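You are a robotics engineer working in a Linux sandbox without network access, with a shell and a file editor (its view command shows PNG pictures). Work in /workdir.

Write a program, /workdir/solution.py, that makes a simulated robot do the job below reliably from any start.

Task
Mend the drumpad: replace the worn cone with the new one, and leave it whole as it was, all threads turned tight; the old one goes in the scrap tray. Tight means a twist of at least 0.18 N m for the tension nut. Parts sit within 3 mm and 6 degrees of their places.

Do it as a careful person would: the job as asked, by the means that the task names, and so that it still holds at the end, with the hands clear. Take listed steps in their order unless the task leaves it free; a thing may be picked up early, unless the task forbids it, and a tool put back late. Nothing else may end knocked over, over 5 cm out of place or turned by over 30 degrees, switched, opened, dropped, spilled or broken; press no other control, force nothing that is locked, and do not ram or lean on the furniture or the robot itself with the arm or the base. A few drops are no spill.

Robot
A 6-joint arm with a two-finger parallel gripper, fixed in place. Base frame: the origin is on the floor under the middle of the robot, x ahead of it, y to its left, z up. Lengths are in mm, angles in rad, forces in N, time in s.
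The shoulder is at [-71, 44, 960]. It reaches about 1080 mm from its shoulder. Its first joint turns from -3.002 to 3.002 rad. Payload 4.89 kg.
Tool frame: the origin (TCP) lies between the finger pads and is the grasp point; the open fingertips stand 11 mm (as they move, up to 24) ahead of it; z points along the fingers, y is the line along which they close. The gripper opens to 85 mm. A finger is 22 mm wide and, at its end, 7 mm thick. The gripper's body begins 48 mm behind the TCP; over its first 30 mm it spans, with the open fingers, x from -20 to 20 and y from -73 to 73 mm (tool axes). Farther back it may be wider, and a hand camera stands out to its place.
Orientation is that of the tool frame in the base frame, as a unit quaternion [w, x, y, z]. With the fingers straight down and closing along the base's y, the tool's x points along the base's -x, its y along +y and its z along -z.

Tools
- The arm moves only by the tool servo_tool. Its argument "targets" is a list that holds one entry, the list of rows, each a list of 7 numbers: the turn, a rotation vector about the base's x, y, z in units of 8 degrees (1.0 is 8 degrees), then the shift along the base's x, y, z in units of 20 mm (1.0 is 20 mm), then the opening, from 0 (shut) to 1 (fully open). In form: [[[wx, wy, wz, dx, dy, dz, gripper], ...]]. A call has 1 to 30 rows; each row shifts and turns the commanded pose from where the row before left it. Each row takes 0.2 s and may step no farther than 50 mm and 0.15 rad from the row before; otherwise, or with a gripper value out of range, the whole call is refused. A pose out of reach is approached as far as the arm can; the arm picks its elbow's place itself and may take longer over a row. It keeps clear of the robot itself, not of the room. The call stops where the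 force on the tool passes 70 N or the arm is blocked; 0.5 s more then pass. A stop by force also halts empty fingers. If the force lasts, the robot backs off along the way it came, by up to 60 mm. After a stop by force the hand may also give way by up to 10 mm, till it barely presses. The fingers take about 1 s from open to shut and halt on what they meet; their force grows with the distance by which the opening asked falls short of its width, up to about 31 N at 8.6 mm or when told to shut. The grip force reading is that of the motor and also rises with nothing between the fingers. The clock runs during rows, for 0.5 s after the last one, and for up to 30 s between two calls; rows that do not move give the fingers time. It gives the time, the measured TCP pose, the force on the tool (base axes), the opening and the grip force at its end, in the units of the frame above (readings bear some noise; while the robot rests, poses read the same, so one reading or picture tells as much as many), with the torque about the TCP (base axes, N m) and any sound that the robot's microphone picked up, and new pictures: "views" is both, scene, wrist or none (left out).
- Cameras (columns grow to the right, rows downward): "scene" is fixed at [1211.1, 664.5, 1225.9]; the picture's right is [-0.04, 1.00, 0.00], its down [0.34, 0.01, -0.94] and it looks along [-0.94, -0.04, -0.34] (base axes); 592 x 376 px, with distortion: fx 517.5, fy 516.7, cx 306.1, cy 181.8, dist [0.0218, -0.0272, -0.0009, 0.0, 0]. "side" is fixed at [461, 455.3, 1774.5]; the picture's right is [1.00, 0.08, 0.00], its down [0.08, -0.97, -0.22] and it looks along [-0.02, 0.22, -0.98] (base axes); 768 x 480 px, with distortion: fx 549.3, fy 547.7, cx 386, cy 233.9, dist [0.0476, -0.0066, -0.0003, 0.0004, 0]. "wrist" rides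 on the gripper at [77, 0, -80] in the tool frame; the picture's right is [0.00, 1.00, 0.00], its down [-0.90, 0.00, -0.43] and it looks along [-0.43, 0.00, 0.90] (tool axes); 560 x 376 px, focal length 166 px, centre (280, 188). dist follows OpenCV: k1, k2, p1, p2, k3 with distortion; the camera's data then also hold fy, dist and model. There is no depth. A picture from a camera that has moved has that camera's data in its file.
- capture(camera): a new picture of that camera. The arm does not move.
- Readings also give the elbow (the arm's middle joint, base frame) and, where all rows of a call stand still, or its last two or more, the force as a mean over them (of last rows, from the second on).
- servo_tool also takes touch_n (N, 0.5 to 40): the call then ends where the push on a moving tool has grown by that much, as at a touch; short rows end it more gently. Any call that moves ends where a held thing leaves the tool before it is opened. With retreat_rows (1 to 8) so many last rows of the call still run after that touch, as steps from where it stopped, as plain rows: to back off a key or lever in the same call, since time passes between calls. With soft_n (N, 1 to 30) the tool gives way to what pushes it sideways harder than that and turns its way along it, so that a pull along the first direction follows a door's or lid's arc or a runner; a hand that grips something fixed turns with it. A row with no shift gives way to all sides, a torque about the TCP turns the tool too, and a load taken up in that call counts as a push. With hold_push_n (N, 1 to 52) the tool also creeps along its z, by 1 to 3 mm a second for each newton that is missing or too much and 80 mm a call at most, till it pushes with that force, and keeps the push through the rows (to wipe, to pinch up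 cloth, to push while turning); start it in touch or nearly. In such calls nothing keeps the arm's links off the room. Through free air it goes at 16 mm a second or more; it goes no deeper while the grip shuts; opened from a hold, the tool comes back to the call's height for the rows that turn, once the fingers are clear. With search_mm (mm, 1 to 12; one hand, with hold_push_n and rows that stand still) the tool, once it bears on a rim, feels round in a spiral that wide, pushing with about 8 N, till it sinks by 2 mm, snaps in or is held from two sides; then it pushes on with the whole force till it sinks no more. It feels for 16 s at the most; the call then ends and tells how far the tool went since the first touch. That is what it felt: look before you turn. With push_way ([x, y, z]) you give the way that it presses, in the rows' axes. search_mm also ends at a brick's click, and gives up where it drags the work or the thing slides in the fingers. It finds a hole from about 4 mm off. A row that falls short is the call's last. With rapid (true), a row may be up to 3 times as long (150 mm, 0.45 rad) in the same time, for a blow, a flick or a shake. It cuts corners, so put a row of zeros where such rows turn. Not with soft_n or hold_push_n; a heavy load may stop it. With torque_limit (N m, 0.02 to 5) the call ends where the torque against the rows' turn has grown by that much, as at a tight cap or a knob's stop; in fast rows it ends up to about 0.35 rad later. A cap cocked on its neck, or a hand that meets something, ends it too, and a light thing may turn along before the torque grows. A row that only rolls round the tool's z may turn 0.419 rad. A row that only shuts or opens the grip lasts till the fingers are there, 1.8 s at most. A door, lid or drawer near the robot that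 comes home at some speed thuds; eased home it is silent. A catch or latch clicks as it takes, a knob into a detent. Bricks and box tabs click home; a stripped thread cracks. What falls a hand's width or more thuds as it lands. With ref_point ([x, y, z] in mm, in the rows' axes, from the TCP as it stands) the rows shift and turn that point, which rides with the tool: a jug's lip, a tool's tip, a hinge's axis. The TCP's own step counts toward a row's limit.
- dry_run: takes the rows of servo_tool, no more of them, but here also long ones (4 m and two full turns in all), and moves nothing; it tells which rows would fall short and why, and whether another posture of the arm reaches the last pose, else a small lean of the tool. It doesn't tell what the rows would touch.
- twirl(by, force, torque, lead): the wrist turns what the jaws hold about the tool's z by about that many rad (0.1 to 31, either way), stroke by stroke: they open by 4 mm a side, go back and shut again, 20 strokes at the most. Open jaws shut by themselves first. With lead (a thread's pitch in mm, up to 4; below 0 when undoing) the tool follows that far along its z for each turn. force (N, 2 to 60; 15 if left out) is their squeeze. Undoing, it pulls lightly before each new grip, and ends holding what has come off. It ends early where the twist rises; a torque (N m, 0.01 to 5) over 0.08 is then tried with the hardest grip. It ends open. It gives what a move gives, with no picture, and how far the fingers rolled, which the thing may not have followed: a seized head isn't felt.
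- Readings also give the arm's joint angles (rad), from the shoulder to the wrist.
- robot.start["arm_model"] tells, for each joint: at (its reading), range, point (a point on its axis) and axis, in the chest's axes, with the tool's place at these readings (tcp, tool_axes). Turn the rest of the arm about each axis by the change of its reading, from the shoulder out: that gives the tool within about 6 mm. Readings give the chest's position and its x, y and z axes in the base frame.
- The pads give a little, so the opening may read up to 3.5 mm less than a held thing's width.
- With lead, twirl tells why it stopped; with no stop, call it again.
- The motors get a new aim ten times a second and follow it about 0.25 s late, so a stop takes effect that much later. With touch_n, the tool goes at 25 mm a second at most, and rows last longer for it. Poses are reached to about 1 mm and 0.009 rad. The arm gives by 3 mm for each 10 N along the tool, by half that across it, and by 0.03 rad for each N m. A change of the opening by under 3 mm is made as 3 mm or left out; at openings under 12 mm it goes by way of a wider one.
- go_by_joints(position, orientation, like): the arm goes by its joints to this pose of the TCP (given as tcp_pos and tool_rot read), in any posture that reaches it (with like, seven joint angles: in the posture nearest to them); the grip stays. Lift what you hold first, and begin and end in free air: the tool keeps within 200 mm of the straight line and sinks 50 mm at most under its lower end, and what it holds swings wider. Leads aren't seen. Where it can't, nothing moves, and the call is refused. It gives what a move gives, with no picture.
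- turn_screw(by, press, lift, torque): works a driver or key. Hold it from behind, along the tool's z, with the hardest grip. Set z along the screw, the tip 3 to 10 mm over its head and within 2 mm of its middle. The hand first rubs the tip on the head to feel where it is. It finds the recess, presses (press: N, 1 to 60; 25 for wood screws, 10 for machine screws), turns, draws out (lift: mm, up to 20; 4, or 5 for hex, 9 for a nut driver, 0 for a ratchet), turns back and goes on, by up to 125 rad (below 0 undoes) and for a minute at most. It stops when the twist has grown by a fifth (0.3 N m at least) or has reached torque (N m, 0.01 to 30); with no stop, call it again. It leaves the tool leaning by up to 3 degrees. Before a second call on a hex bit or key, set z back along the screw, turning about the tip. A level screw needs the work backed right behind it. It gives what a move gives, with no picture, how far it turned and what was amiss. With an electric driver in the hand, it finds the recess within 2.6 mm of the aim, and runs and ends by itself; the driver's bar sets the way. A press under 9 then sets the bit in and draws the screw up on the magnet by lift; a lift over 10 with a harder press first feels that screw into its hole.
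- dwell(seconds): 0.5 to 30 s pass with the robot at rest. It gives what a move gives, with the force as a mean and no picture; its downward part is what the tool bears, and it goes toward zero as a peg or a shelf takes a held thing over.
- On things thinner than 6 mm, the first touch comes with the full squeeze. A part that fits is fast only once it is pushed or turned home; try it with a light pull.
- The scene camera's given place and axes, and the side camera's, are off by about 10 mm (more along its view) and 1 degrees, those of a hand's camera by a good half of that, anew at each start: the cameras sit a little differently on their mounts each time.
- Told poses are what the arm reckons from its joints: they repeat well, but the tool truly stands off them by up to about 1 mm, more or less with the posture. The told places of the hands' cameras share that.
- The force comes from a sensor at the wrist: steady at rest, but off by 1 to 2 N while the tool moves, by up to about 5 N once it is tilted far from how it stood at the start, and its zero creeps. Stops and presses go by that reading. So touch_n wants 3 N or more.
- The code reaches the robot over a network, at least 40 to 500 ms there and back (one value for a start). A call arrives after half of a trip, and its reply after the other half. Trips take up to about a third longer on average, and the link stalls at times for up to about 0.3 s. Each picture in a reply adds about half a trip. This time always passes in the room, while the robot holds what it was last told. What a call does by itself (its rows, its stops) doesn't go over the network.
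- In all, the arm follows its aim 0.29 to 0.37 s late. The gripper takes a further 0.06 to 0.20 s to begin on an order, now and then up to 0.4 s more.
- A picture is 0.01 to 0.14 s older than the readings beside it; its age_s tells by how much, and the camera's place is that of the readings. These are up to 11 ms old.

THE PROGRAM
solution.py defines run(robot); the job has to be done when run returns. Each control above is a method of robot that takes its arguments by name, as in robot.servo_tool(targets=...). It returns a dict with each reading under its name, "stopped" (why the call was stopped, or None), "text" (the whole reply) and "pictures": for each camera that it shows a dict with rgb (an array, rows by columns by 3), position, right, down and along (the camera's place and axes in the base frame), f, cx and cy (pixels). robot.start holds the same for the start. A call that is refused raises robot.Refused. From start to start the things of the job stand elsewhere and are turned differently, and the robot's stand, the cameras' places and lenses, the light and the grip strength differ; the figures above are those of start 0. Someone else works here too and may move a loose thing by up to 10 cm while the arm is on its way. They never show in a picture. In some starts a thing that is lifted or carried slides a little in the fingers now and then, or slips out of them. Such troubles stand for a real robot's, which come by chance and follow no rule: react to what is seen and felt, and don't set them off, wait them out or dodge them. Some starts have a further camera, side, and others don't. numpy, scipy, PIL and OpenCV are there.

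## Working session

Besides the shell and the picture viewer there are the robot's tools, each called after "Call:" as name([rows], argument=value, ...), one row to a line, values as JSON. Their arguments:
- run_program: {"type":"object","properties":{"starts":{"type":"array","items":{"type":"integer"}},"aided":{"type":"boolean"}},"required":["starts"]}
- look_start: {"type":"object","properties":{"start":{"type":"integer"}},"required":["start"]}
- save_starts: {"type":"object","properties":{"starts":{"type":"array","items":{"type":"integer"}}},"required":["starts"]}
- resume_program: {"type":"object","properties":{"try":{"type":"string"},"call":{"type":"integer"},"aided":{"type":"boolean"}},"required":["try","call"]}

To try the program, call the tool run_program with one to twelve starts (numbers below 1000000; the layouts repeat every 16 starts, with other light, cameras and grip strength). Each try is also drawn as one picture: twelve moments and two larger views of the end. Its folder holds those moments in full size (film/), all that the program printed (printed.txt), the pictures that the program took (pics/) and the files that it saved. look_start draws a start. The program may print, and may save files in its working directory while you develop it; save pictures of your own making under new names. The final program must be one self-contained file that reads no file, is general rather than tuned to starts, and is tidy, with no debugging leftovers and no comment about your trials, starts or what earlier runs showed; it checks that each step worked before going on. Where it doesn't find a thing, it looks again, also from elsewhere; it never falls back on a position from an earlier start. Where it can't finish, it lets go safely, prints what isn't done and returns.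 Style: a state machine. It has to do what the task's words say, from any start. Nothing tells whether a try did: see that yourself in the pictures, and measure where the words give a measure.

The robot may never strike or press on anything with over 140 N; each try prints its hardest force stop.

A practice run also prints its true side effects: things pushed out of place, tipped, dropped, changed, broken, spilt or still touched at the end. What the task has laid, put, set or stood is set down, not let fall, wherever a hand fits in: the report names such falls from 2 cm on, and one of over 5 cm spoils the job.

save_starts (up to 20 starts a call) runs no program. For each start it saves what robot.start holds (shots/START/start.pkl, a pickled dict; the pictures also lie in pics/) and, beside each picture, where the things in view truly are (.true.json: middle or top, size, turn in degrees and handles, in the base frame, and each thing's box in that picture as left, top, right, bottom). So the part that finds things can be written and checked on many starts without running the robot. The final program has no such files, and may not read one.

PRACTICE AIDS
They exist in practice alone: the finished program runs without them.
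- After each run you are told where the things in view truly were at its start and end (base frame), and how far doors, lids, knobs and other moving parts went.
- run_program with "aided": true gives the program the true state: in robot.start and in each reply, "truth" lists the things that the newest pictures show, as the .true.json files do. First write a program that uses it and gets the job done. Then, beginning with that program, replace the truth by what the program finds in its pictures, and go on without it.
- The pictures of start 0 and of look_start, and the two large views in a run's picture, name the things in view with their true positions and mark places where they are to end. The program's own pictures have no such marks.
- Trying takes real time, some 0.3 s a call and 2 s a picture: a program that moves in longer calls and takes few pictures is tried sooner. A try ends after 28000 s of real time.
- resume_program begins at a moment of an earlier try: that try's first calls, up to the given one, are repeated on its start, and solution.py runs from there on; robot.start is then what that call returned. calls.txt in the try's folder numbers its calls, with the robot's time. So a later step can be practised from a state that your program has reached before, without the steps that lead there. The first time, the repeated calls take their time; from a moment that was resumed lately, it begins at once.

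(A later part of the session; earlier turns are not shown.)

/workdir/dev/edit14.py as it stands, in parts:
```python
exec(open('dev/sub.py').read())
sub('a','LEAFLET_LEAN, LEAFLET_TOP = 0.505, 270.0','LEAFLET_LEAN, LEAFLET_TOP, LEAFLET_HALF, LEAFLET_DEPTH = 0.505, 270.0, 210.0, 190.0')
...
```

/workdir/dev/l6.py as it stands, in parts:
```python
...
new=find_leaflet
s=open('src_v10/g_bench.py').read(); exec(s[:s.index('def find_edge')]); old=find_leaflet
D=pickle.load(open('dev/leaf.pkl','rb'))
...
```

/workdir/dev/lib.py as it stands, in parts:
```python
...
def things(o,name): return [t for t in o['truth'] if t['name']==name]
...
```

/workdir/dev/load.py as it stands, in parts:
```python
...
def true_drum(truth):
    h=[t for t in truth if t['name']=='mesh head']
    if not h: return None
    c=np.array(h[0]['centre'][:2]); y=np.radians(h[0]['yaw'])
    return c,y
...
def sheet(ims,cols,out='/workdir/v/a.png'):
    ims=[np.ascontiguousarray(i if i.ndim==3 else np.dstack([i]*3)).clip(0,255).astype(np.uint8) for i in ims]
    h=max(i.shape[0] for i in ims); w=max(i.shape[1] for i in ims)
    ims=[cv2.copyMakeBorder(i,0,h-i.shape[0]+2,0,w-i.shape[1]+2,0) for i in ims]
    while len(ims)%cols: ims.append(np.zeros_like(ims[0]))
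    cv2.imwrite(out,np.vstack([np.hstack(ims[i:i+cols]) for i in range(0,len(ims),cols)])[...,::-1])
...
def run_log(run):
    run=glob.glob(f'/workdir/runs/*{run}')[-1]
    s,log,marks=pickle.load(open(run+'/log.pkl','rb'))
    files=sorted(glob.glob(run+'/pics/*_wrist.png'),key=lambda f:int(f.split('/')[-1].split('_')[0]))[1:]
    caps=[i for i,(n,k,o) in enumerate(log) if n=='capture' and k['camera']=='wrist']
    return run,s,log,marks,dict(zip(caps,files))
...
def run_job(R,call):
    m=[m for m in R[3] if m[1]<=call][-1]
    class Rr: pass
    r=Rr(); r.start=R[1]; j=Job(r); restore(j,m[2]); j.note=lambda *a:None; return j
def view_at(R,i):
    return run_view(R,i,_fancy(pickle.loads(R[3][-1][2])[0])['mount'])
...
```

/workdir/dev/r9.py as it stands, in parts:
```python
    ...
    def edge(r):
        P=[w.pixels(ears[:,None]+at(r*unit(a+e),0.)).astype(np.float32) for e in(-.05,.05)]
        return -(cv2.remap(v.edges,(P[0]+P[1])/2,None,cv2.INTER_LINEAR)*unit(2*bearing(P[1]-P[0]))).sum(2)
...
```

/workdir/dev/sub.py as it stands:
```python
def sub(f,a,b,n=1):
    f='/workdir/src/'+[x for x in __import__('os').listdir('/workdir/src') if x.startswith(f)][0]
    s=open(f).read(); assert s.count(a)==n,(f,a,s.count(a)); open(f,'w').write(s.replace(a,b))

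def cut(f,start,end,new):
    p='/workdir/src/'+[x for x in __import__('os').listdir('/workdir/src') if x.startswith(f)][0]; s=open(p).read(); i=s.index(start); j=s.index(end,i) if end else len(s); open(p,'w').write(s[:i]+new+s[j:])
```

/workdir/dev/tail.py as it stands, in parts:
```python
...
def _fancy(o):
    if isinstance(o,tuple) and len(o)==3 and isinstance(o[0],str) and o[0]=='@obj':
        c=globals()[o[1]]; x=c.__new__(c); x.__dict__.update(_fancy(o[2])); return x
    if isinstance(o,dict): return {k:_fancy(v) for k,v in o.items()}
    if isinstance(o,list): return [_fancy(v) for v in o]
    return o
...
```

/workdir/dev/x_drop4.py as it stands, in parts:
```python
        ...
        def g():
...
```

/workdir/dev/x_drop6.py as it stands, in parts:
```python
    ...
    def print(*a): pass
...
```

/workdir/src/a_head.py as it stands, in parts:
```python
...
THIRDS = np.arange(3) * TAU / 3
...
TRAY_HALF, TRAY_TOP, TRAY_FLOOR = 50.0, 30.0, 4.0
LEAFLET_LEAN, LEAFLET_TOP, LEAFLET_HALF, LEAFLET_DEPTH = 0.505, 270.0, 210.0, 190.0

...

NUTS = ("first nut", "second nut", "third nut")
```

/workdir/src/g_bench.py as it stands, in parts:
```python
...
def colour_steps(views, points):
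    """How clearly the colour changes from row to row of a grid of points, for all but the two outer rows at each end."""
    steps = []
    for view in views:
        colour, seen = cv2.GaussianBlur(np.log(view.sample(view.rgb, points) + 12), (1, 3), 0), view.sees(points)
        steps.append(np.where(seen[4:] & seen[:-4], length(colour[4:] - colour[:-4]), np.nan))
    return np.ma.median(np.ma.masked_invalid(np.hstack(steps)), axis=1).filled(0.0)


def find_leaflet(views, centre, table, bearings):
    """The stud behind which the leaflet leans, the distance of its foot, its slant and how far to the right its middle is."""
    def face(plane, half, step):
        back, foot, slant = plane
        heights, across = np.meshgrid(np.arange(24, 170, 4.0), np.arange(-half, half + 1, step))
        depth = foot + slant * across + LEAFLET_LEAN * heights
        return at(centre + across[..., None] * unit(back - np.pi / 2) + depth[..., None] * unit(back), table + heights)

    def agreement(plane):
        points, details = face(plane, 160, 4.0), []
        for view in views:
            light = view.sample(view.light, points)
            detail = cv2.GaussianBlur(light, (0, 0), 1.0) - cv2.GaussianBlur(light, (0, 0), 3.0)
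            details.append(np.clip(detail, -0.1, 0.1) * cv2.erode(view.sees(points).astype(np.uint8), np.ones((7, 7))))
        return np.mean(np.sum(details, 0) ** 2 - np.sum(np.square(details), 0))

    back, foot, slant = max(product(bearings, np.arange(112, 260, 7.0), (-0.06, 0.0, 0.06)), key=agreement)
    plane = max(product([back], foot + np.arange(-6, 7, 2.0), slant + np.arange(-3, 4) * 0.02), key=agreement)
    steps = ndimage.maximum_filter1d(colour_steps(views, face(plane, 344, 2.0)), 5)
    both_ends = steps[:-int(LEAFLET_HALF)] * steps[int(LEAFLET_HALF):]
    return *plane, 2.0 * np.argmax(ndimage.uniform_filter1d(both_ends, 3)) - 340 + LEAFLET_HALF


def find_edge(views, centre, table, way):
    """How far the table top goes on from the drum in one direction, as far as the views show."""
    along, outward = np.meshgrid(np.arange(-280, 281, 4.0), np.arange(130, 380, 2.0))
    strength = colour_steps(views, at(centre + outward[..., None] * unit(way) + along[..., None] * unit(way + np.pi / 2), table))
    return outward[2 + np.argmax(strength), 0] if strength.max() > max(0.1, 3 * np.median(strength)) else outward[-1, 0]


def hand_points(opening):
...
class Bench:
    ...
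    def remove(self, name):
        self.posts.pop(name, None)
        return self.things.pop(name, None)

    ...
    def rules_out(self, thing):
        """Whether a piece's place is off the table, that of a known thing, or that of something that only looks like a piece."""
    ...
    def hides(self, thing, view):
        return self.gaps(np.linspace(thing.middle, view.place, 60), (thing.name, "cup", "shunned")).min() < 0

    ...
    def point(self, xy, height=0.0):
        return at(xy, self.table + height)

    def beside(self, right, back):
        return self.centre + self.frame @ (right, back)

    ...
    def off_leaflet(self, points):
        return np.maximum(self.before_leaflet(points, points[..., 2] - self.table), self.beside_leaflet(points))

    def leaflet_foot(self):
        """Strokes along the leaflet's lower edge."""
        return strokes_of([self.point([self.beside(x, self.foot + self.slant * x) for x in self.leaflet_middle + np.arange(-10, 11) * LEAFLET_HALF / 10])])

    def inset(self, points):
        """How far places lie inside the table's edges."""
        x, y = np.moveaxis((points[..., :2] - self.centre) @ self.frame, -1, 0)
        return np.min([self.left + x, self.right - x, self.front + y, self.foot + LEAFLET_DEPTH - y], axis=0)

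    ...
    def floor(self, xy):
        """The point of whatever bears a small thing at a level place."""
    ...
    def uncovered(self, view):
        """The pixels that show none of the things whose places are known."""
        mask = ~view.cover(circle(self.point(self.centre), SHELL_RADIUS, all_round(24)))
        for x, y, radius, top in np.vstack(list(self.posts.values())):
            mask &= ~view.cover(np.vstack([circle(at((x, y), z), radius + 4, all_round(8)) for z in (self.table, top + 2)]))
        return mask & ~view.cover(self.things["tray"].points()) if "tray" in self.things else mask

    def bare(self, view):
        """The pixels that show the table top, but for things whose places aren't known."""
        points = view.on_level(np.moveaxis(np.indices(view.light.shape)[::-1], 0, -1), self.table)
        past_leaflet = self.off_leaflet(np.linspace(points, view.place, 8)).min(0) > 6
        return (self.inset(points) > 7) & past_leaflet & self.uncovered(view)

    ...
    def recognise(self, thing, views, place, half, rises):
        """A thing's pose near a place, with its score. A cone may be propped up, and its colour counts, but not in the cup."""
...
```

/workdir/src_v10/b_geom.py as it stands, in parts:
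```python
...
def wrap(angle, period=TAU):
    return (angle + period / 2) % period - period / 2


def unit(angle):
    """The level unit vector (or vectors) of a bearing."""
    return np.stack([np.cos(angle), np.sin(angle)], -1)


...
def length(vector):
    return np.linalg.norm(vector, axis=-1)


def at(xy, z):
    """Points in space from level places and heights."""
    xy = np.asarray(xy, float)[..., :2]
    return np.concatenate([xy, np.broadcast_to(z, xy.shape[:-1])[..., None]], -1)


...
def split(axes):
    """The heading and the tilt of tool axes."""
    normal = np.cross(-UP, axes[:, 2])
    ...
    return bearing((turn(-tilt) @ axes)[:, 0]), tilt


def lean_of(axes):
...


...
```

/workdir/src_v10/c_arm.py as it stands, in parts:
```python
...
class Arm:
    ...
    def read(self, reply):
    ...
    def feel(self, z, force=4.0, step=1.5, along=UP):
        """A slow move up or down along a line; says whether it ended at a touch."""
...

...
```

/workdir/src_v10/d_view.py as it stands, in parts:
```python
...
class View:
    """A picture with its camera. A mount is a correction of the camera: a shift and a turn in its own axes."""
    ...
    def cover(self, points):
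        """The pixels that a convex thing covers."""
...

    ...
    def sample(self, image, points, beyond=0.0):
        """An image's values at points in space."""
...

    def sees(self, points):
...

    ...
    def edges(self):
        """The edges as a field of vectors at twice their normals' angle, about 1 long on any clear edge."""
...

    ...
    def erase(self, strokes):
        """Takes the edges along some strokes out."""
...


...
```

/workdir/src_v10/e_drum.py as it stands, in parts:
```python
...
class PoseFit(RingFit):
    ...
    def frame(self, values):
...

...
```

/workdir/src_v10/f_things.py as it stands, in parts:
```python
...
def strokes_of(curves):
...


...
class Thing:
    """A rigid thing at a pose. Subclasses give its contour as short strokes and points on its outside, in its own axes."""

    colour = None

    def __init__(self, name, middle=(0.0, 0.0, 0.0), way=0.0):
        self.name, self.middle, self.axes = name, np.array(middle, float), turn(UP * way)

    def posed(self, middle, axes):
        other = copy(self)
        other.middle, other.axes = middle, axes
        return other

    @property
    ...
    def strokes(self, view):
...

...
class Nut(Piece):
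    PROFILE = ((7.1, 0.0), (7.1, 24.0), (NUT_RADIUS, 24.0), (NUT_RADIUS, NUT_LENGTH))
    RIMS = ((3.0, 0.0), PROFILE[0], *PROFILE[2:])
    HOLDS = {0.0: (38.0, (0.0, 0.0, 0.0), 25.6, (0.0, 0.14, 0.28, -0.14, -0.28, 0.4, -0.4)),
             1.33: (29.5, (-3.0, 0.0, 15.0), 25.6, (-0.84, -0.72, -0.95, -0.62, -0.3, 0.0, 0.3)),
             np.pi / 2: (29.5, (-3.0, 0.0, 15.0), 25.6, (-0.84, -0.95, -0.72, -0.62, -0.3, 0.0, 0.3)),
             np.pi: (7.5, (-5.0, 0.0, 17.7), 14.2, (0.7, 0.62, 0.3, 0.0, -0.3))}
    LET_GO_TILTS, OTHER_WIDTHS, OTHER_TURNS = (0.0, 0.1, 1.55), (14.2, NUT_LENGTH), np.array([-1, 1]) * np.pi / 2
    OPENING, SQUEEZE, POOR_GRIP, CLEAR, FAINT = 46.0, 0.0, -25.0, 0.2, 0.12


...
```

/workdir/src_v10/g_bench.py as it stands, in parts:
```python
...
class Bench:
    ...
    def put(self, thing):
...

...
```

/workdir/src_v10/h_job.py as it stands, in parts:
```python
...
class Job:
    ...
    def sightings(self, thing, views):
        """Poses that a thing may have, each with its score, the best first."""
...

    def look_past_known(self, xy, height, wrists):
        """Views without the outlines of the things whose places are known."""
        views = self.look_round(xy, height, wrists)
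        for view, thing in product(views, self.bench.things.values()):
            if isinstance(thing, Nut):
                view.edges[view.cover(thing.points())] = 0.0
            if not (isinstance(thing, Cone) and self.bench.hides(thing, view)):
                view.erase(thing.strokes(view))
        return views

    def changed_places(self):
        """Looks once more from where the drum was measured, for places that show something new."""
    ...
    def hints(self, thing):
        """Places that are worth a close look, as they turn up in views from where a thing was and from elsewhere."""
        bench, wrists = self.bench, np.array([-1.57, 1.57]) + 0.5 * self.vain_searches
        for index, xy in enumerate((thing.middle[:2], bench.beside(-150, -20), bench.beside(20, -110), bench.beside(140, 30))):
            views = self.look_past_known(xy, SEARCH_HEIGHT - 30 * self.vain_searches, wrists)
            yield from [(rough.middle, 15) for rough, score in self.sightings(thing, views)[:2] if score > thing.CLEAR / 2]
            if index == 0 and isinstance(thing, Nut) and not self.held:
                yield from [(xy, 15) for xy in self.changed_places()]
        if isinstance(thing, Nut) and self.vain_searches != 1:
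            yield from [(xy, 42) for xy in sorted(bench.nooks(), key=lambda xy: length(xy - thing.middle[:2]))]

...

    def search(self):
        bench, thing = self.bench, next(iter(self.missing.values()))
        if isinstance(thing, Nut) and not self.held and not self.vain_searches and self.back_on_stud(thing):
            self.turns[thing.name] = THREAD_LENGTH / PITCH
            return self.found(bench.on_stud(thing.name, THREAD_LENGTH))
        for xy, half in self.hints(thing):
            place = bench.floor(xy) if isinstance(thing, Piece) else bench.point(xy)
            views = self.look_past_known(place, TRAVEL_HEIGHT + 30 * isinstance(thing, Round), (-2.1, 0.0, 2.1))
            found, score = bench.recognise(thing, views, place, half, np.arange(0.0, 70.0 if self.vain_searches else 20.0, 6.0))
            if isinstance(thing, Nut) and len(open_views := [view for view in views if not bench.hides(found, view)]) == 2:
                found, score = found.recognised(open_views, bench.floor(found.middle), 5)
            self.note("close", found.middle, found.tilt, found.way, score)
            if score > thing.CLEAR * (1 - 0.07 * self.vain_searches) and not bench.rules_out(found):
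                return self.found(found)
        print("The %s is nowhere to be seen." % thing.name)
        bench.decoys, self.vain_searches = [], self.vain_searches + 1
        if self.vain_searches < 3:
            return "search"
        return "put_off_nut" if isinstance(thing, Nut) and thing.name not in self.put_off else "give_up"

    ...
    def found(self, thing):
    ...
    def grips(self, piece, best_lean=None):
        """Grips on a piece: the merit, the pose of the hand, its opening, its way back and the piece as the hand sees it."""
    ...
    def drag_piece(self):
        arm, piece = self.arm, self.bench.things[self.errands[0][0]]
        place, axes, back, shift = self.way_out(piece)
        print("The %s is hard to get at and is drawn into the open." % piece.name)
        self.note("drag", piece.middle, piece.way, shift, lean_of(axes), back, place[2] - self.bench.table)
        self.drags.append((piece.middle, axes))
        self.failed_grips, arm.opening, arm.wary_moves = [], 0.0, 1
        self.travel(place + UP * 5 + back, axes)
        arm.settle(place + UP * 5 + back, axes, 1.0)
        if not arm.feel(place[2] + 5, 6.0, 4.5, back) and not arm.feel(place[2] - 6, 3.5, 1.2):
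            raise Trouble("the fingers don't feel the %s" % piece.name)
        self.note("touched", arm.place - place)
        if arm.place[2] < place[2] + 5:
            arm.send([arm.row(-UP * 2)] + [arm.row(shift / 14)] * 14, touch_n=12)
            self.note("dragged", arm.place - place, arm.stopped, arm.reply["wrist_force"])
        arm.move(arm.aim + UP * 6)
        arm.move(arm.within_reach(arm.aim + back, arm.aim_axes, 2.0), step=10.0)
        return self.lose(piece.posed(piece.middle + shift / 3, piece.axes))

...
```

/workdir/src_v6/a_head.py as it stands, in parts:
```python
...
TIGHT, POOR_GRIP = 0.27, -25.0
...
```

View /workdir/v/a.png

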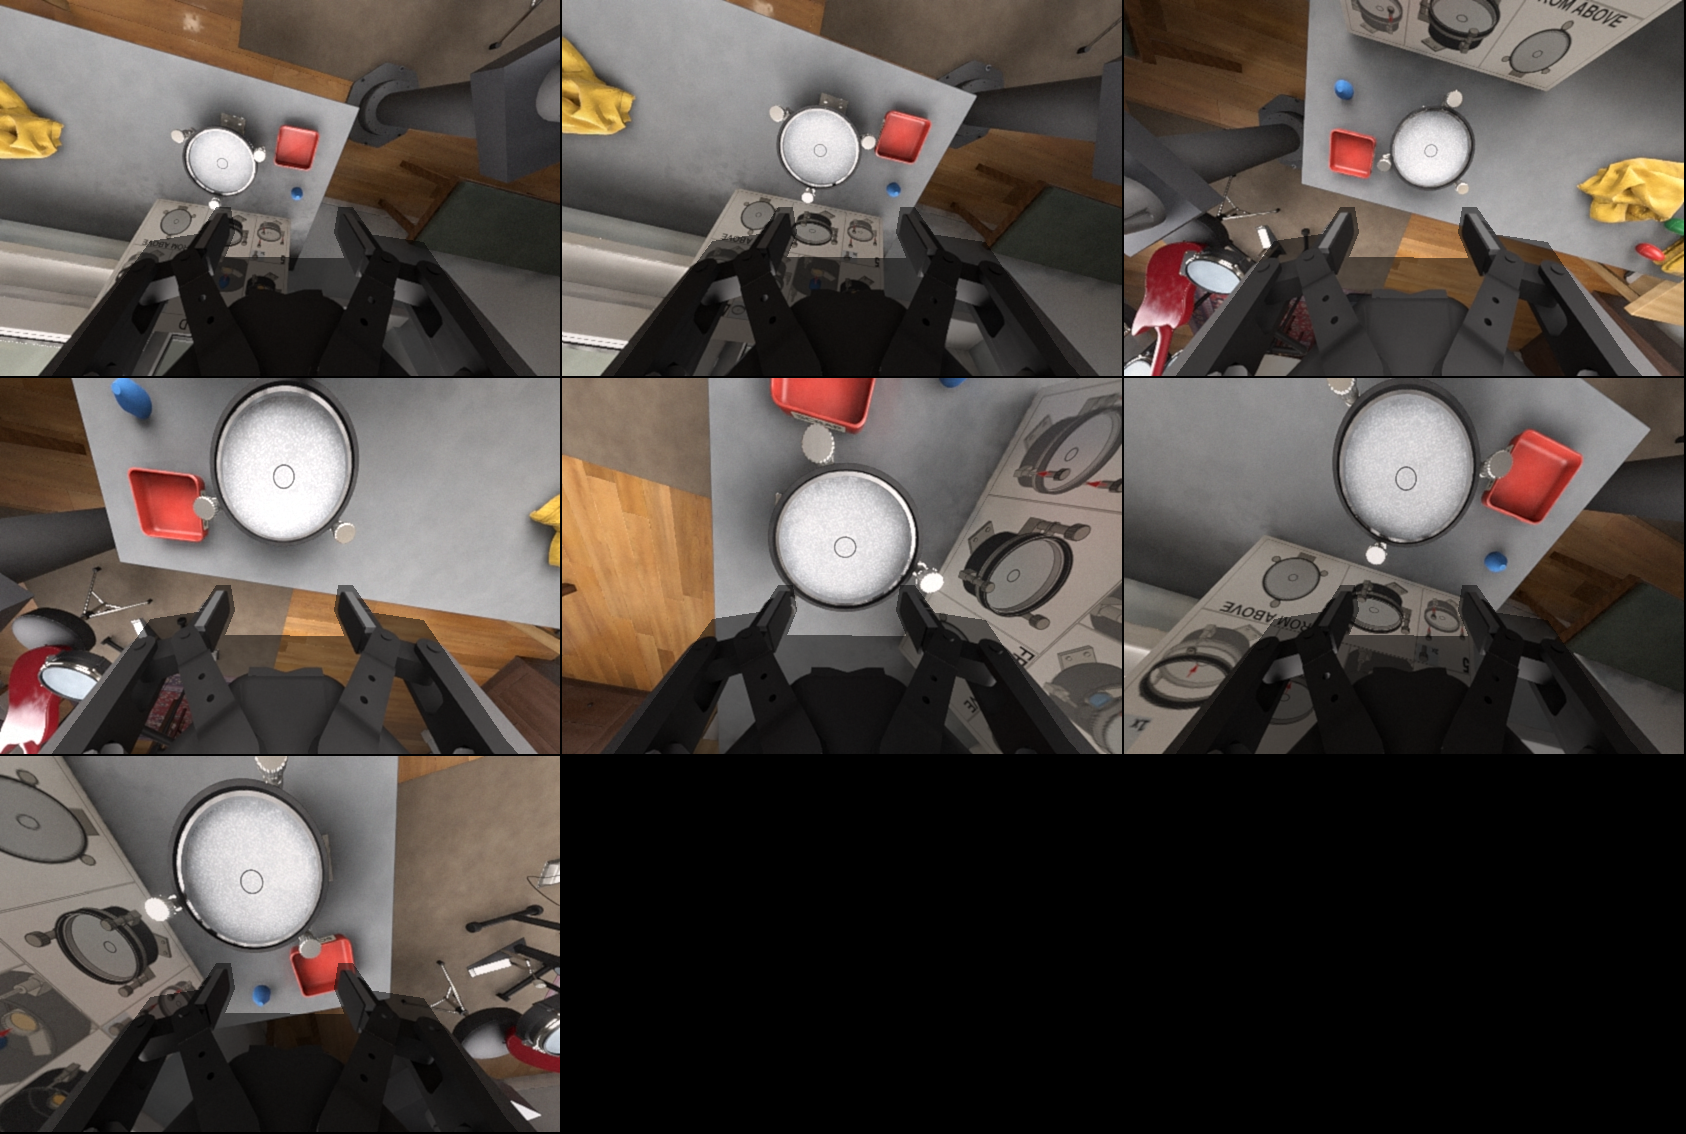

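```bash
cd /workdir; python - <<'E'
exec(open('dev/load.py').read())
R=run_log('039_start181')
print([(i,f.split('/')[-1],R[2][i-1][2]['width']) for i,f in sorted(R[4].items())[:9]]); print([m[:2] for m in R[3][:4]])
import os
tr={}
for r in sorted(glob.glob('runs/0[2-4]*')):
    if not os.path.exists(r+'/log.pkl'): continue
    s,log,marks=pickle.load(open(r+'/log.pkl','rb'))
    if marks[0][0]!='find_drum' or len(marks)<3: continue
    T=[t for n,k,o in log[:20] for t in o.get('truth',[])]
    L=[t for t in T if t['name']=='leaflet']; d=true_drum(T)
    try: b=_fancy(pickle.loads(marks[2][2])[0])['bench']
    except Exception: continue
    if L and d and b:
        L=L[0]; yaw=np.radians(L['yaw']); c=(np.array(L['centre'][:2])-b.centre)@b.frame; sl=wrap(yaw-(b.back-np.pi/2))
        tr.setdefault(int(r.split('start')[1])%16,[]).append((round(b.foot-(c[1]-sl*c[0]-96.5)),round(float(b.slant-sl),2)))
for k in sorted(tr): print(k,tr[k])
E
```

```text
[(3, '005_wrist.png', 85.3), (5, '007_wrist.png', 85.3), (7, '010_wrist.png', 85.3), (9, '012_wrist.png', 85.3), (11, '015_wrist.png', 85.3), (13, '017_wrist.png', 85.3), (15, '020_wrist.png', 85.3), (49, '067_wrist.png', 25.6), (57, '076_wrist.png', 46.4)]
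[('find_drum', 0), ('measure_drum', 4), ('undo_nut', 20), ('put_aside', 48)]
0 [(-2, -0.05), (-2, -0.01), (-6, 0.01), (-6, 0.01)]
1 [(1, 0.01), (-3, -0.04), (-3, -0.04), (-3, -0.04), (-3, -0.04), (-5, 0.02), (-1, 0.04), (-5, 0.02), (-5, 0.02), (-5, 0.02), (-5, 0.02)]
2 [(0, -0.02), (-2, -0.02), (-1, -0.02), (1, -0.02), (1, -0.02)]
3 [(-6, -0.11), (-6, 0.01), (-8, -0.11), (-8, -0.13), (-10, -0.09), (-10, -0.13)]
4 [(-4, 0.02), (-4, 0.02), (-3, -0.01), (-1, -0.02), (-3, 0.02)]
5 [(-1, -0.01), (-5, 0.01), (-4, 0.01), (-5, -0.01), (-1, -0.01), (-1, -0.01)]
6 [(-1, 0.03), (1, 0.01), (1, 0.01), (-1, 0.01), (1, 0.01), (-1, -0.01), (-1, 0.01)]
7 [(2, 0.0), (1, 0.02), (0, 0.02), (0, 0.0), (0, 0.0)]
8 [(-1, 0.02), (-1, -0.0), (-5, -0.06), (-6, -0.06), (-6, -0.07)]
9 [(-5, 0.03), (-3, 0.03), (-2, 0.0), (-3, 0.03)]
10 [(-5, 0.03), (-1, 0.02), (-1, 0.02), (-1, 0.01), (-1, 0.02), (-1, 0.02), (-1, 0.01), (-1, 0.02)]
11 [(1, 0.0), (-4, 0.02), (-3, 0.02), (-3, 0.02), (-3, 0.02), (-5, 0.0), (-3, 0.02)]
12 [(-7, 0.01), (-6, 0.01), (-6, 0.01), (-6, 0.01), (-6, 0.01), (-6, 0.01)]
13 [(1, 0.0), (0, -0.0), (0, -0.0), (0, 0.0), (1, 0.0), (1, 0.0), (1, -0.0), (1, -0.0)]
14 [(-2, -0.01), (0, -0.03), (-2, -0.03), (-4, -0.05), (-4, -0.05), (-2, -0.03), (-4, -0.05), (-4, -0.05), (-4, -0.05)]
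15 [(-7, 0.02), (-5, -0.02), (-2, 0.02), (0, 0.0), (0, 0.0), (-4, 0.03), (-6, 0.0)]
```

```bash
cd /workdir; cat > dev/l7.py <<'E'
exec(open('dev/load.py').read())
import os
from multiprocessing import Pool
truth={}
for r in sorted(glob.glob('runs/0[2-4]*')):
    lay=int(r.split('start')[1])%16
    if lay in truth or not os.path.exists(r+'/log.pkl'): continue
    s,log,marks=pickle.load(open(r+'/log.pkl','rb'))
    L=[t for n,k,o in log[:20] for t in o.get('truth',[]) if t['name']=='leaflet']
    if L: truth[lay]=L[0]
D=pickle.load(open('dev/leaf.pkl','rb'))
def f(d):
    r,st,pics,mount,centre,table,back,foot,slant,true=d
    views=[View(p,mount,85.0) for p in pics]
    L=truth[st%16]; frame=np.array([unit(back-np.pi/2),unit(back)]).T
    c=(np.array(L['centre'][:2])-centre)@frame; sl=wrap(np.radians(L['yaw'])-(back-np.pi/2)); tf=c[1]-sl*c[0]-96.5
    across,depths=np.meshgrid(np.arange(-200,161,4.0),foot+np.arange(-18,19,1.0))
    slants=np.arange(-12,13)*0.01
    S=np.array([colour_steps(views,at(centre+np.stack([across,depths+s*across],-1)@frame.T,table)) for s in slants])
    i,j=np.unravel_index(np.argmax(S),S.shape)
    return st%16,st,round(foot-tf),round(float(slant-sl),2),round(depths[2+j,0]-tf),round(float(slants[i]-sl),2),round(float(S.max()),2)
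with Pool(2) as p: out=p.map(f,D)
for k in range(16): print(k,[o[4:] for o in out if o[0]==k])
o=np.array(out); print(o.mean(0),o.std(0))
E
python dev/l7.py
```

```text
0 [(3, -0.01, 1.24), (3, -0.01, 0.6), (3, -0.01, 0.37), (3, -0.01, 0.65), (1, -0.01, 0.94), (4, 0.0, 0.68), (3, -0.01, 0.63)]
1 [(3, -0.0, 1.0), (4, -0.01, 0.57), (3, -0.01, 1.46), (2, -0.01, 0.67), (3, -0.01, 0.98), (5, -0.01, 0.47), (2, -0.01, 0.62), (2, -0.0, 1.19)]
2 [(3, -0.01, 0.65), (2, -0.01, 0.68), (4, -0.01, 0.39), (2, -0.01, 0.71), (4, -0.01, 0.77), (3, -0.01, 0.95), (3, -0.01, 0.47)]
3 [(2, -0.0, 0.53), (3, -0.01, 0.6), (3, -0.0, 0.91), (4, -0.0, 0.57), (1, -0.0, 0.72), (2, -0.0, 0.94), (5, -0.0, 1.31)]
4 [(3, -0.0, 0.99), (3, -0.0, 0.88), (3, -0.0, 0.91), (3, -0.0, 0.84), (4, -0.01, 0.34), (3, -0.0, 0.65), (2, -0.0, 0.32)]
5 [(2, -0.01, 0.55), (3, -0.01, 0.55), (3, -0.01, 0.3), (2, -0.01, 1.17), (3, -0.01, 0.62), (2, -0.01, 0.86), (2, -0.01, 0.59)]
6 [(5, -0.0, 0.35), (3, 0.0, 0.67), (2, 0.0, 0.67), (4, 0.0, 0.51), (4, 0.0, 0.46), (2, 0.0, 1.25), (4, 0.0, 0.42)]
7 [(1, 0.0, 1.15), (3, 0.0, 1.42), (2, 0.0, 0.75), (4, 0.0, 0.9), (2, 0.0, 0.93), (2, 0.0, 0.23), (3, 0.01, 1.04)]
8 [(1, -0.01, 0.87), (2, -0.0, 0.69), (3, -0.0, 0.38), (4, -0.0, 0.29), (4, 0.01, 0.55), (4, 0.01, 0.65), (3, -0.0, 1.04)]
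9 [(3, 0.01, 0.9), (2, -0.01, 0.52), (1, 0.01, 0.84), (2, 0.01, 0.97), (0, 0.01, 0.88), (4, -0.0, 0.57), (3, 0.01, 0.83)]
10 [(1, 0.01, 0.86), (1, -0.01, 0.81), (4, 0.01, 0.83), (1, 0.01, 0.58), (1, 0.0, 0.87), (2, 0.01, 1.07), (3, 0.01, 0.92)]
11 [(4, 0.0, 0.86), (4, 0.0, 0.97), (4, 0.0, 0.82), (2, 0.0, 0.33), (3, 0.0, 0.42), (3, 0.0, 0.56), (4, 0.0, 0.5)]
12 [(3, 0.01, 0.99), (4, 0.01, 0.77), (3, 0.0, 0.66), (3, 0.0, 0.62), (4, 0.02, 1.3)]
13 [(4, -0.0, 0.63), (2, 0.0, 0.5), (2, -0.0, 0.37), (3, 0.0, 0.49), (2, -0.0, 0.48), (3, -0.0, 0.5)]
14 [(1, -0.0, 0.46), (1, -0.01, 0.68), (1, 0.0, 1.1), (4, 0.0, 0.74), (5, -0.0, 0.42), (1, -0.0, 0.71)]
15 [(1, -0.01, 1.0), (1, -0.01, 0.86), (3, -0.01, 0.81), (1, -0.01, 0.76), (2, -0.0, 0.43), (3, -0.01, 0.34)]
[  7.18 135.03  -2.7   -0.01   2.72  -0.     0.73] [ 4.56 32.1   2.77  0.03  1.1   0.01  0.27]
```

```bash
cd /workdir; cat > dev/edit15.py <<'E'
exec(open('dev/sub.py').read())
cut('g','def find_leaflet','def find_edge','''def find_leaflet(views, centre, table, bearings):
    """The stud behind which the leaflet leans, the distance of its foot, its slant and how far to the right its middle is.

    Its face lies where the views agree. Its lower edge and its ends then show as steps in colour.
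    """
    def points(back, foot, slant, across, heights):
        depth = foot + slant * across + LEAFLET_LEAN * heights
        return at(centre + across[..., None] * unit(back - np.pi / 2) + depth[..., None] * unit(back), table + heights)

    def agreement(plane):
        face, details = points(*plane, *np.meshgrid(np.arange(-160, 161, 4.0), levels)), []
        for view in views:
            light = view.sample(view.light, face)
            detail = cv2.GaussianBlur(light, (0, 0), 1.0) - cv2.GaussianBlur(light, (0, 0), 3.0)
            details.append(np.clip(detail, -0.1, 0.1) * cv2.erode(view.sees(face).astype(np.uint8), np.ones((7, 7))))
        return np.mean(np.sum(details, 0) ** 2 - np.sum(np.square(details), 0))

    levels, slants = np.arange(24, 170, 4.0), np.arange(-12, 13) * 0.01
    back, foot, _ = max(product(bearings, np.arange(112, 260, 7.0), (-0.06, 0.0, 0.06)), key=agreement)
    across, depths = np.meshgrid(np.arange(-200, 161, 4.0), foot + np.arange(-24, 29.0))
    steps = np.array([colour_steps(views, points(back, depths, slant, across, 0.0)) for slant in slants])
    row, column = np.unravel_index(np.argmax(steps), steps.shape)
    plane = back, depths[column + 2, 0] - LEAFLET_OVERHANG, slants[row]
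    heights, across = np.meshgrid(levels, np.arange(-344, 345, 2.0))
    steps = ndimage.maximum_filter1d(colour_steps(views, points(*plane, across, heights)), 5)
    apart = int(LEAFLET_HALF)
    return *plane, across[2 + np.argmax(ndimage.uniform_filter1d(steps[:-apart] * steps[apart:], 3)), 0] + LEAFLET_HALF


''')
sub('a','LEAFLET_LEAN, LEAFLET_TOP, LEAFLET_HALF, LEAFLET_DEPTH = 0.505, 270.0, 210.0, 190.0','LEAFLET_LEAN, LEAFLET_TOP, LEAFLET_HALF, LEAFLET_DEPTH, LEAFLET_OVERHANG = 0.505, 270.0, 210.0, 190.0, 4.0')
cut('g','    def leaflet_foot','    def inset','''    def leaflet_edge(self):
        """Strokes along the leaflet's lower edge."""
        across = self.leaflet_middle + np.linspace(-LEAFLET_HALF, LEAFLET_HALF, 22)
        return strokes_of([self.point([self.beside(x, self.foot + self.slant * x + LEAFLET_OVERHANG) for x in across])])

''')
sub('h','''        for view, thing in product(views, self.bench.things.values()):
            if isinstance(thing, Nut):
                view.edges[view.cover(thing.points())] = 0.0
            if not (isinstance(thing, Cone) and self.bench.hides(thing, view)):
                view.erase(thing.strokes(view))
''','''        for view in views:
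            view.erase(self.bench.leaflet_edge())
            for thing in self.bench.things.values():
                if isinstance(thing, Nut):
                    view.edges[view.cover(thing.points())] = 0.0
                if not (isinstance(thing, Cone) and self.bench.hides(thing, view)):
                    view.erase(thing.strokes(view))
''')
sub('h','yield from [(rough.middle, 15) for','yield from [(rough.middle, 20) for')
sub('h','yield from [(xy, 15) for xy in self.changed_places()]','yield from [(xy, 20) for xy in self.changed_places()]')
sub('h','''    def search(self):
        bench, thing = self.bench, next(iter(self.missing.values()))
''','''    def search(self):
        """Looks for a missing thing. A faint sighting far from where it was has to wait until all places are searched."""
        bench, thing, faint = self.bench, next(iter(self.missing.values())), []
''')
sub('h','''                return self.found(found)
        print("The %s is nowhere''','''                if score > thing.SURE or length(found.middle - thing.middle) < 35 and not bench.rules_out(thing):
                    return self.found(found)
                faint.append((score, found))
        if faint:
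            return self.found(max(faint, key=lambda sighting: sighting[0])[1])
        print("The %s is nowhere''')
sub('f','''    colour = None

''','''    colour, SURE = None, 0.0

''')
sub('f','OPENING, SQUEEZE, POOR_GRIP, CLEAR, FAINT = 46.0, 0.0, -25.0, 0.2, 0.12','OPENING, SQUEEZE, POOR_GRIP, SURE, CLEAR, FAINT = 46.0, 0.0, -25.0, 0.27, 0.2, 0.12')
sub('h','''not arm.feel(place[2] - 6, 3.5, 1.2):
''','''not arm.feel(place[2] - 6, 3.5, 1.2):
            self.bench.decoys.append(piece)
''')
E
python dev/edit15.py; cat > dev/l5.py <<'E'
exec(open('dev/load.py').read())
import os
from multiprocessing import Pool
truth={}
for r in sorted(glob.glob('runs/0[2-4]*')):
    lay=int(r.split('start')[1])%16
    if lay in truth or not os.path.exists(r+'/log.pkl'): continue
    s,log,marks=pickle.load(open(r+'/log.pkl','rb'))
    L=[t for n,k,o in log[:20] for t in o.get('truth',[]) if t['name']=='leaflet']
    if L: truth[lay]=L[0]
D=pickle.load(open('dev/leaf.pkl','rb'))
def f(d):
    r,st,pics,mount,centre,table,back,foot,slant,true=d
    views=[View(p,mount,85.0) for p in pics]
    L=truth[st%16]; frame=np.array([unit(back-np.pi/2),unit(back)]).T
    c=(np.array(L['centre'][:2])-centre)@frame; sl=wrap(np.radians(L['yaw'])-(back-np.pi/2)); tf=c[1]-sl*c[0]-96.5
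    b,fo,s,mid=find_leaflet(views,centre,table,back+THIRDS)
    return st,b-back,fo-tf,s-sl,mid-true-40*sl
with Pool(2) as p: o=np.array(p.map(f,D))
print(o.mean(0),o.std(0),o.min(0),o.max(0),sep='\n'); print(o[np.abs(o[:,4])>8])
E
time python dev/l5.py; cat dev/plan.py | head -40
```

```text
[135.03   0.    -1.25  -0.    -2.15]
[32.1   0.    1.05  0.01  5.37]
[ 74.     0.    -3.75  -0.01 -55.16]
[193.     0.     1.23   0.02   1.74]
[[103.     0.    -1.72   0.   -55.16]]
exec(open('/workdir/dev/load.py').read())
import sys
FOOT={0:170,1:163,2:156,3:184,4:175,5:168,6:149,7:135,8:161,9:168,10:138,11:157,12:165,13:129,14:150,15:177}
class R: pass
def make(i):
    s=pickle.load(open(f'/workdir/shots/{i}/start.pkl','rb')); T=start_truth(i)+start_truth(i+16)+start_truth(i+32); c,yaw=true_drum(T)
    for f in glob.glob(f'/workdir/runs/*_start{i}/views.pkl'):
        for v in pickle.load(open(f,'rb')): T+=v[4]
    r=R(); r.start=s; j=Job(r); b=j.bench=Bench.__new__(Bench); j.note=lambda *a:None
    b.centre,b.table,b.back,b.foot,b.slant,b.left,b.front,b.right=c,740.,yaw+np.pi/2,FOOT[i],0.,295,200,378
    b.build()
    for t in (b.seat,b.in_cup(Cone('worn cone','ochre')),*(b.on_stud(n,0.) for n in NUTS)): b.put(t)
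    t=[t for t in T if t['name']=='scrap tray'][0]; b.put(Tray('tray',b.point(np.array((t.get('centre') or t['top'])[:2])),np.radians(t['yaw'])))
    b.put(Cone('new cone','blue').resting(b.point(np.array([t for t in T if t['name']=='new cone'][0]['centre'][:2]))))
    return j
def put_hand(j,p,ax):
    a=j.arm; a.place=a.aim=np.array(p); a.axes=a.aim_axes=ax; a.wrist=a.wrist_for(p,ax)
def fake(j):
    j.tops=[]
    def follow(poses):
        j.tops.append(max(p[2] for p,a in poses)-740)
        for p,ax in poses:
            if j.arm.reach_left(p,ax)<1 or abs(j.arm.wrist_for(p,ax))>3: print('   !! bad pose',j.arm.reach_left(p,ax),j.arm.wrist_for(p,ax)); break
        put_hand(j,*poses[-1])
    j.arm.follow=follow; j.arm.holds=lambda:True
def take(j,name,lean=None):
    m,p,ax,_,_,pc=max(j.grips(j.bench.things[name],lean),key=lambda g:g[0]); j.arm.opening=j.arm.width=pc.OPENING
    j.travel(p+UP*30,ax); put_hand(j,p,ax); j.hold(pc); put_hand(j,p+UP*14,ax); j.arm.width=26; j.arm.opening=0
    return f'[{m:.0f} {lean_of(ax):.2f}]'
def drop(j,load,rest=None,above=28):
    j.carry(load,above); p,ax=j.hand_for(load); put_hand(j,p+UP*45,ax); j.held=None; j.bench.put(rest or load); return f'^{j.tops[-1]:.0f}'
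def draw(j,label_,hands=()):
    b=j.bench
    im=np.full((330,470,3),255,np.uint8); px=lambda p:tuple(np.round(((np.asarray(p)[:2]-b.centre)@b.frame*(1,-1)+(310,200))*0.72).astype(int))
    cv2.rectangle(im,(11,int((200-b.foot)*.72)),(500,288),(0,0,0))
    for n,P in b.posts.items():
        for q in P: cv2.circle(im,px(q),int(q[2]*.72),{'tr':(255,0,0),'ne':(0,0,255)}.get(n[:2],(90,90,90)),1)
    for (p,ax),o in hands:
        for q in p+hand_points(o)@ax.T:
            if q[2]<p[2]+100: cv2.circle(im,px(q),1,(0,160,0),-1)
real	0m34.001s
user	1m2.967s
sys	0m1.768s
```

```bash
cd /workdir; diff -r src_v10 src | head -220
```

```text
diff -r src_v10/a_head.py src/a_head.py
33c33
< LEAFLET_LEAN, LEAFLET_TOP = 0.505, 270.0
---
> LEAFLET_LEAN, LEAFLET_TOP, LEAFLET_HALF, LEAFLET_DEPTH, LEAFLET_OVERHANG = 0.505, 270.0, 210.0, 190.0, 4.0
diff -r src_v10/f_things.py src/f_things.py
22c22
<     colour = None
---
>     colour, SURE = None, 0.0
178c178
<     OPENING, SQUEEZE, POOR_GRIP, CLEAR, FAINT = 46.0, 0.0, -25.0, 0.2, 0.12
---
>     OPENING, SQUEEZE, POOR_GRIP, SURE, CLEAR, FAINT = 46.0, 0.0, -25.0, 0.27, 0.2, 0.12
diff -r src_v10/g_bench.py src/g_bench.py
4a5,13
> def colour_steps(views, points):
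>     """How clearly the colour changes from row to row of a grid of points, for all but the two outer rows at each end."""
>     steps = []
>     for view in views:
>         colour, seen = cv2.GaussianBlur(np.log(view.sample(view.rgb, points) + 12), (1, 3), 0), view.sees(points)
>         steps.append(np.where(seen[4:] & seen[:-4], length(colour[4:] - colour[:-4]), np.nan))
>     return np.ma.median(np.ma.masked_invalid(np.hstack(steps)), axis=1).filled(0.0)
> 
> 
6,7c15
<     """The stud behind which the leaflet leans, the distance of its foot and its slant, by where the views agree."""
<     across, heights = np.meshgrid(np.arange(-160, 161, 4.0), np.arange(24, 170, 4.0))
---
>     """The stud behind which the leaflet leans, the distance of its foot, its slant and how far to the right its middle is.
9,10c17,19
<     def agreement(plane):
<         back, foot, slant = plane
---
>     Its face lies where the views agree. Its lower edge and its ends then show as steps in colour.
>     """
>     def points(back, foot, slant, across, heights):
12,13c21,24
<         points = at(centre + across[..., None] * unit(back - np.pi / 2) + depth[..., None] * unit(back), table + heights)
<         details = []
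---
>         return at(centre + across[..., None] * unit(back - np.pi / 2) + depth[..., None] * unit(back), table + heights)
> 
>     def agreement(plane):
>         face, details = points(*plane, *np.meshgrid(np.arange(-160, 161, 4.0), levels)), []
15c26
<             light = view.sample(view.light, points)
---
>             light = view.sample(view.light, face)
17c28
<             details.append(np.clip(detail, -0.1, 0.1) * cv2.erode(view.sees(points).astype(np.uint8), np.ones((7, 7))))
---
>             details.append(np.clip(detail, -0.1, 0.1) * cv2.erode(view.sees(face).astype(np.uint8), np.ones((7, 7))))
20,21c31,40
<     back, foot, slant = max(product(bearings, np.arange(112, 260, 7.0), (-0.06, 0.0, 0.06)), key=agreement)
<     return max(product([back], foot + np.arange(-6, 7, 2.0), slant + np.arange(-3, 4) * 0.02), key=agreement)
---
>     levels, slants = np.arange(24, 170, 4.0), np.arange(-12, 13) * 0.01
>     back, foot, _ = max(product(bearings, np.arange(112, 260, 7.0), (-0.06, 0.0, 0.06)), key=agreement)
>     across, depths = np.meshgrid(np.arange(-200, 161, 4.0), foot + np.arange(-24, 29.0))
>     steps = np.array([colour_steps(views, points(back, depths, slant, across, 0.0)) for slant in slants])
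>     row, column = np.unravel_index(np.argmax(steps), steps.shape)
>     plane = back, depths[column + 2, 0] - LEAFLET_OVERHANG, slants[row]
>     heights, across = np.meshgrid(levels, np.arange(-344, 345, 2.0))
>     steps = ndimage.maximum_filter1d(colour_steps(views, points(*plane, across, heights)), 5)
>     apart = int(LEAFLET_HALF)
>     return *plane, across[2 + np.argmax(ndimage.uniform_filter1d(steps[:-apart] * steps[apart:], 3)), 0] + LEAFLET_HALF
27,32c46
<     points = at(centre + outward[..., None] * unit(way) + along[..., None] * unit(way + np.pi / 2), table)
<     steps = []
<     for view in views:
<         colour, seen = cv2.GaussianBlur(np.log(view.sample(view.rgb, points) + 12), (1, 3), 0), view.sees(points)
<         steps.append(np.where(seen[4:] & seen[:-4], length(colour[4:] - colour[:-4]), np.nan))
<     strength = np.ma.median(np.ma.masked_invalid(np.hstack(steps)), axis=1).filled(0.0)
---
>     strength = colour_steps(views, at(centre + outward[..., None] * unit(way) + along[..., None] * unit(way + np.pi / 2), table))
54c68
<         self.back, self.foot, self.slant = find_leaflet(views, self.centre, self.table, fit.values[9] + THIRDS)
---
>         self.back, self.foot, self.slant, self.leaflet_middle = find_leaflet(views, self.centre, self.table, fit.values[9] + THIRDS)
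67c81
<         self.things, self.decoys = {}, []
---
>         self.things, self.decoys, self.cornered = {}, [], False
76a91
>         self.cornered |= self.before_leaflet(thing.middle) < 15 and self.beside_leaflet(thing.middle) > 0
91a107
>         inside |= self.off_leaflet(thing.middle) < 0
124a141,151
>     def beside_leaflet(self, points):
>         return np.abs((points[..., :2] - self.centre) @ self.frame[:, 0] - self.leaflet_middle) - LEAFLET_HALF
> 
>     def off_leaflet(self, points):
>         return np.maximum(self.before_leaflet(points, points[..., 2] - self.table), self.beside_leaflet(points))
> 
>     def leaflet_edge(self):
>         """Strokes along the leaflet's lower edge."""
>         across = self.leaflet_middle + np.linspace(-LEAFLET_HALF, LEAFLET_HALF, 22)
>         return strokes_of([self.point([self.beside(x, self.foot + self.slant * x + LEAFLET_OVERHANG) for x in across])])
> 
128c155
<         return np.minimum(np.minimum(self.left + x, self.right - x), self.front + y)
---
>         return np.min([self.left + x, self.right - x, self.front + y, self.foot + LEAFLET_DEPTH - y], axis=0)
131c158,161
<         """How far each point in space is from the nearest thing. Only when ducking is there room under what sits on the drum."""
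---
>         """How far each point in space is from the nearest thing.
> 
>         Only when ducking is there room under what sits on the drum, and beside the leaflet only once something has got there.
>         """
138c168,169
<         return np.minimum(apart.min(1), np.maximum(0.89 * self.before_leaflet(points, heights), heights - LEAFLET_TOP))
---
>         leaflet = np.maximum(0.89 * self.before_leaflet(points, heights), heights - LEAFLET_TOP)
>         return np.minimum(apart.min(1), np.maximum(leaflet, self.beside_leaflet(points) - 6) if self.cornered else leaflet)
157c188
<         free = gaps > 4
---
>         free = (gaps > 4) & (self.before_leaflet(places) > radius)
177c208,209
<         return (self.inset(points) > 7) & (self.before_leaflet(points) > 6) & self.uncovered(view)
---
>         past_leaflet = self.off_leaflet(np.linspace(points, view.place, 8)).min(0) > 6
>         return (self.inset(points) > 7) & past_leaflet & self.uncovered(view)
210,212c242,244
<         places = grid(self.centre, 400, 2.0)
<         signs = sum(view.sample(mark.astype(np.float32) * view.clear, self.point(places, 18.0)) for view, mark in zip(views, marks))
<         signs = ndimage.gaussian_filter(signs * (self.inset(places) > 0) * (self.before_leaflet(places) > 0), blur)
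---
>         places = self.point(grid(self.centre, 400, 2.0), 18.0)
>         signs = sum(view.sample(mark.astype(np.float32) * view.clear, places) for view, mark in zip(views, marks))
>         signs = ndimage.gaussian_filter(signs * (self.inset(places) > 0) * (self.off_leaflet(places) > 5), blur)
214c246
<         return places[peaks][np.argsort(-signs[peaks])]
---
>         return places[peaks][np.argsort(-signs[peaks]), :2]
diff -r src_v10/h_job.py src/h_job.py
232,236c232,238
<         for view, thing in product(views, self.bench.things.values()):
<             if isinstance(thing, Nut):
<                 view.edges[view.cover(thing.points())] = 0.0
<             if not (isinstance(thing, Cone) and self.bench.hides(thing, view)):
<                 view.erase(thing.strokes(view))
---
>         for view in views:
>             view.erase(self.bench.leaflet_edge())
>             for thing in self.bench.things.values():
>                 if isinstance(thing, Nut):
>                     view.edges[view.cover(thing.points())] = 0.0
>                 if not (isinstance(thing, Cone) and self.bench.hides(thing, view)):
>                     view.erase(thing.strokes(view))
255c257
<             yield from [(rough.middle, 15) for rough, score in self.sightings(thing, views)[:2] if score > thing.CLEAR / 2]
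---
>             yield from [(rough.middle, 20) for rough, score in self.sightings(thing, views)[:2] if score > thing.CLEAR / 2]
257c259
<                 yield from [(xy, 15) for xy in self.changed_places()]
---
>                 yield from [(xy, 20) for xy in self.changed_places()]
274c276,277
<         bench, thing = self.bench, next(iter(self.missing.values()))
---
>         """Looks for a missing thing. A faint sighting far from where it was has to wait until all places are searched."""
>         bench, thing, faint = self.bench, next(iter(self.missing.values())), []
286c289,293
<                 return self.found(found)
---
>                 if score > thing.SURE or length(found.middle - thing.middle) < 35 and not bench.rules_out(thing):
>                     return self.found(found)
>                 faint.append((score, found))
>         if faint:
>             return self.found(max(faint, key=lambda sighting: sighting[0])[1])
473a481
>             self.bench.decoys.append(piece)
```

```bash
cd /workdir; cat > dev/edit16.py <<'E'
exec(open('dev/sub.py').read())
sub('g','''        past_leaflet = self.off_leaflet(np.linspace(points, view.place, 8)).min(0) > 6
        return (self.inset(points) > 7) & past_leaflet & self.uncovered(view)
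''','''        return (self.inset(points) > 7) & self.past_leaflet(points, view) & self.uncovered(view)
''')
sub('g','''    def leaflet_edge(self):''','''    def past_leaflet(self, points, view):
        """Whether the lines of sight to some points pass the leaflet."""
        return self.off_leaflet(np.linspace(points, view.place, 8)).min(0) > 6

    def leaflet_edge(self):''')
sub('g','''        signs = sum(view.sample(mark.astype(np.float32) * view.clear, places) for view, mark in zip(views, marks))
        signs = ndimage.gaussian_filter(signs * (self.inset(places) > 0) * (self.off_leaflet(places) > 5), blur)
''','''        signs = sum(view.sample(mark.astype(np.float32) * view.clear, places) * self.past_leaflet(places, view)
                    for view, mark in zip(views, marks))
        signs = ndimage.gaussian_filter(signs * (self.inset(places) > 0), blur)
''')
sub('g','''        self.back, self.foot, self.slant, self.leaflet_middle = find_leaflet(views, self.centre, self.table, fit.values[9] + THIRDS)
''','''        leaflet = find_leaflet(views, self.centre, self.table, fit.values[9] + THIRDS)
        self.back, self.foot, self.slant, self.leaflet_middle = leaflet
''')
E
python dev/edit16.py; cat > dev/l8.py <<'E'
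exec(open('dev/load.py').read())
R=run_log('042_start170'); j=run_job(R,80); b=j.bench
caps=sorted(R[4]); first=[view_at(R,i) for i in caps[:7]]
b.back,b.foot,b.slant,b.leaflet_middle=find_leaflet(first,b.centre,b.table,b.back+THIRDS); b.cornered=False
print(b.foot,b.slant,b.leaflet_middle,caps[7:24])
nut=j.missing['first nut']
def known(ids):
    j.look_round=lambda *a:[view_at(R,i) for i in ids]
    return j.look_past_known(0,0,0)
t=time.time(); V=known(caps[7:9]); S=j.sightings(nut,V); print(time.time()-t)
print([(s[0].middle,round(s[1],2)) for s in S[:4]])
V=known(caps[9:12]); f,sc=b.recognise(nut,V,b.floor(S[0][0].middle),20,[0]); print(f.middle,f.tilt,f.way,sc,b.rules_out(f))
b.put(f); print(b.cornered)
for c in (False,True):
    b.cornered=c; G=sorted(j.grips(f),key=lambda g:-g[0]); print(c,[(round(g[0]),round(lean_of(g[2]),2)) for g in G[:4]])
b.remove(f.name)
# false leads
for call,xy in ((188,(354,1023)),(959,(369,1063)),(1012,(359,1051)),(653,(277,556)),(739,(223,642))):
    V=known([i for i in caps if i<call][-3:]); f,sc=b.recognise(nut,V,b.floor(np.array(xy,float)),20,[0]); print(xy,f.middle,round(sc,3),b.rules_out(f))
sheet([v.rgb*(0.4+0.6*b.bare(v)[...,None]) for v in known(caps[7:9])]+[length(v.edges)*255 for v in known([i for i in caps if i<959][-2:])],2)
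E
python dev/l8.py
```

```text
138.0 -0.02 30.0 [81, 83, 85, 87, 89, 91, 93, 95, 98, 101, 104, 106, 108, 110, 112, 114, 116]
3.346543073654175
[(array([105.21, 767.06, 752.4 ]), 0.19), (array([317.46, 978.81, 752.4 ]), 0.16), (array([295.71, 611.81, 761.1 ]), 0.15), (array([185.96, 834.06, 750.67]), 0.13)]
[ 86.71 776.06 750.67] 1.33 -0.4235987755982993 0.2404153465256907 False
True
False [(-2, np.float64(-0.84)), (-6, np.float64(-0.84)), (-8, np.float64(-0.95)), (-13, np.float64(-0.72))]
True [(-2, np.float64(-0.84)), (-5, np.float64(-0.0)), (-6, np.float64(0.3)), (-6, np.float64(-0.84))]
(354, 1023) [ 347.5  1031.    750.67] 0.223 False
(369, 1063) [ 374.5  1051.    750.67] 0.211 False
(359, 1051) [ 347.25 1029.75  750.67] 0.197 False
(277, 556) [277.75 556.   752.4 ] 0.18 False
(223, 642) [216.25 626.75 750.67] 0.15 False
```

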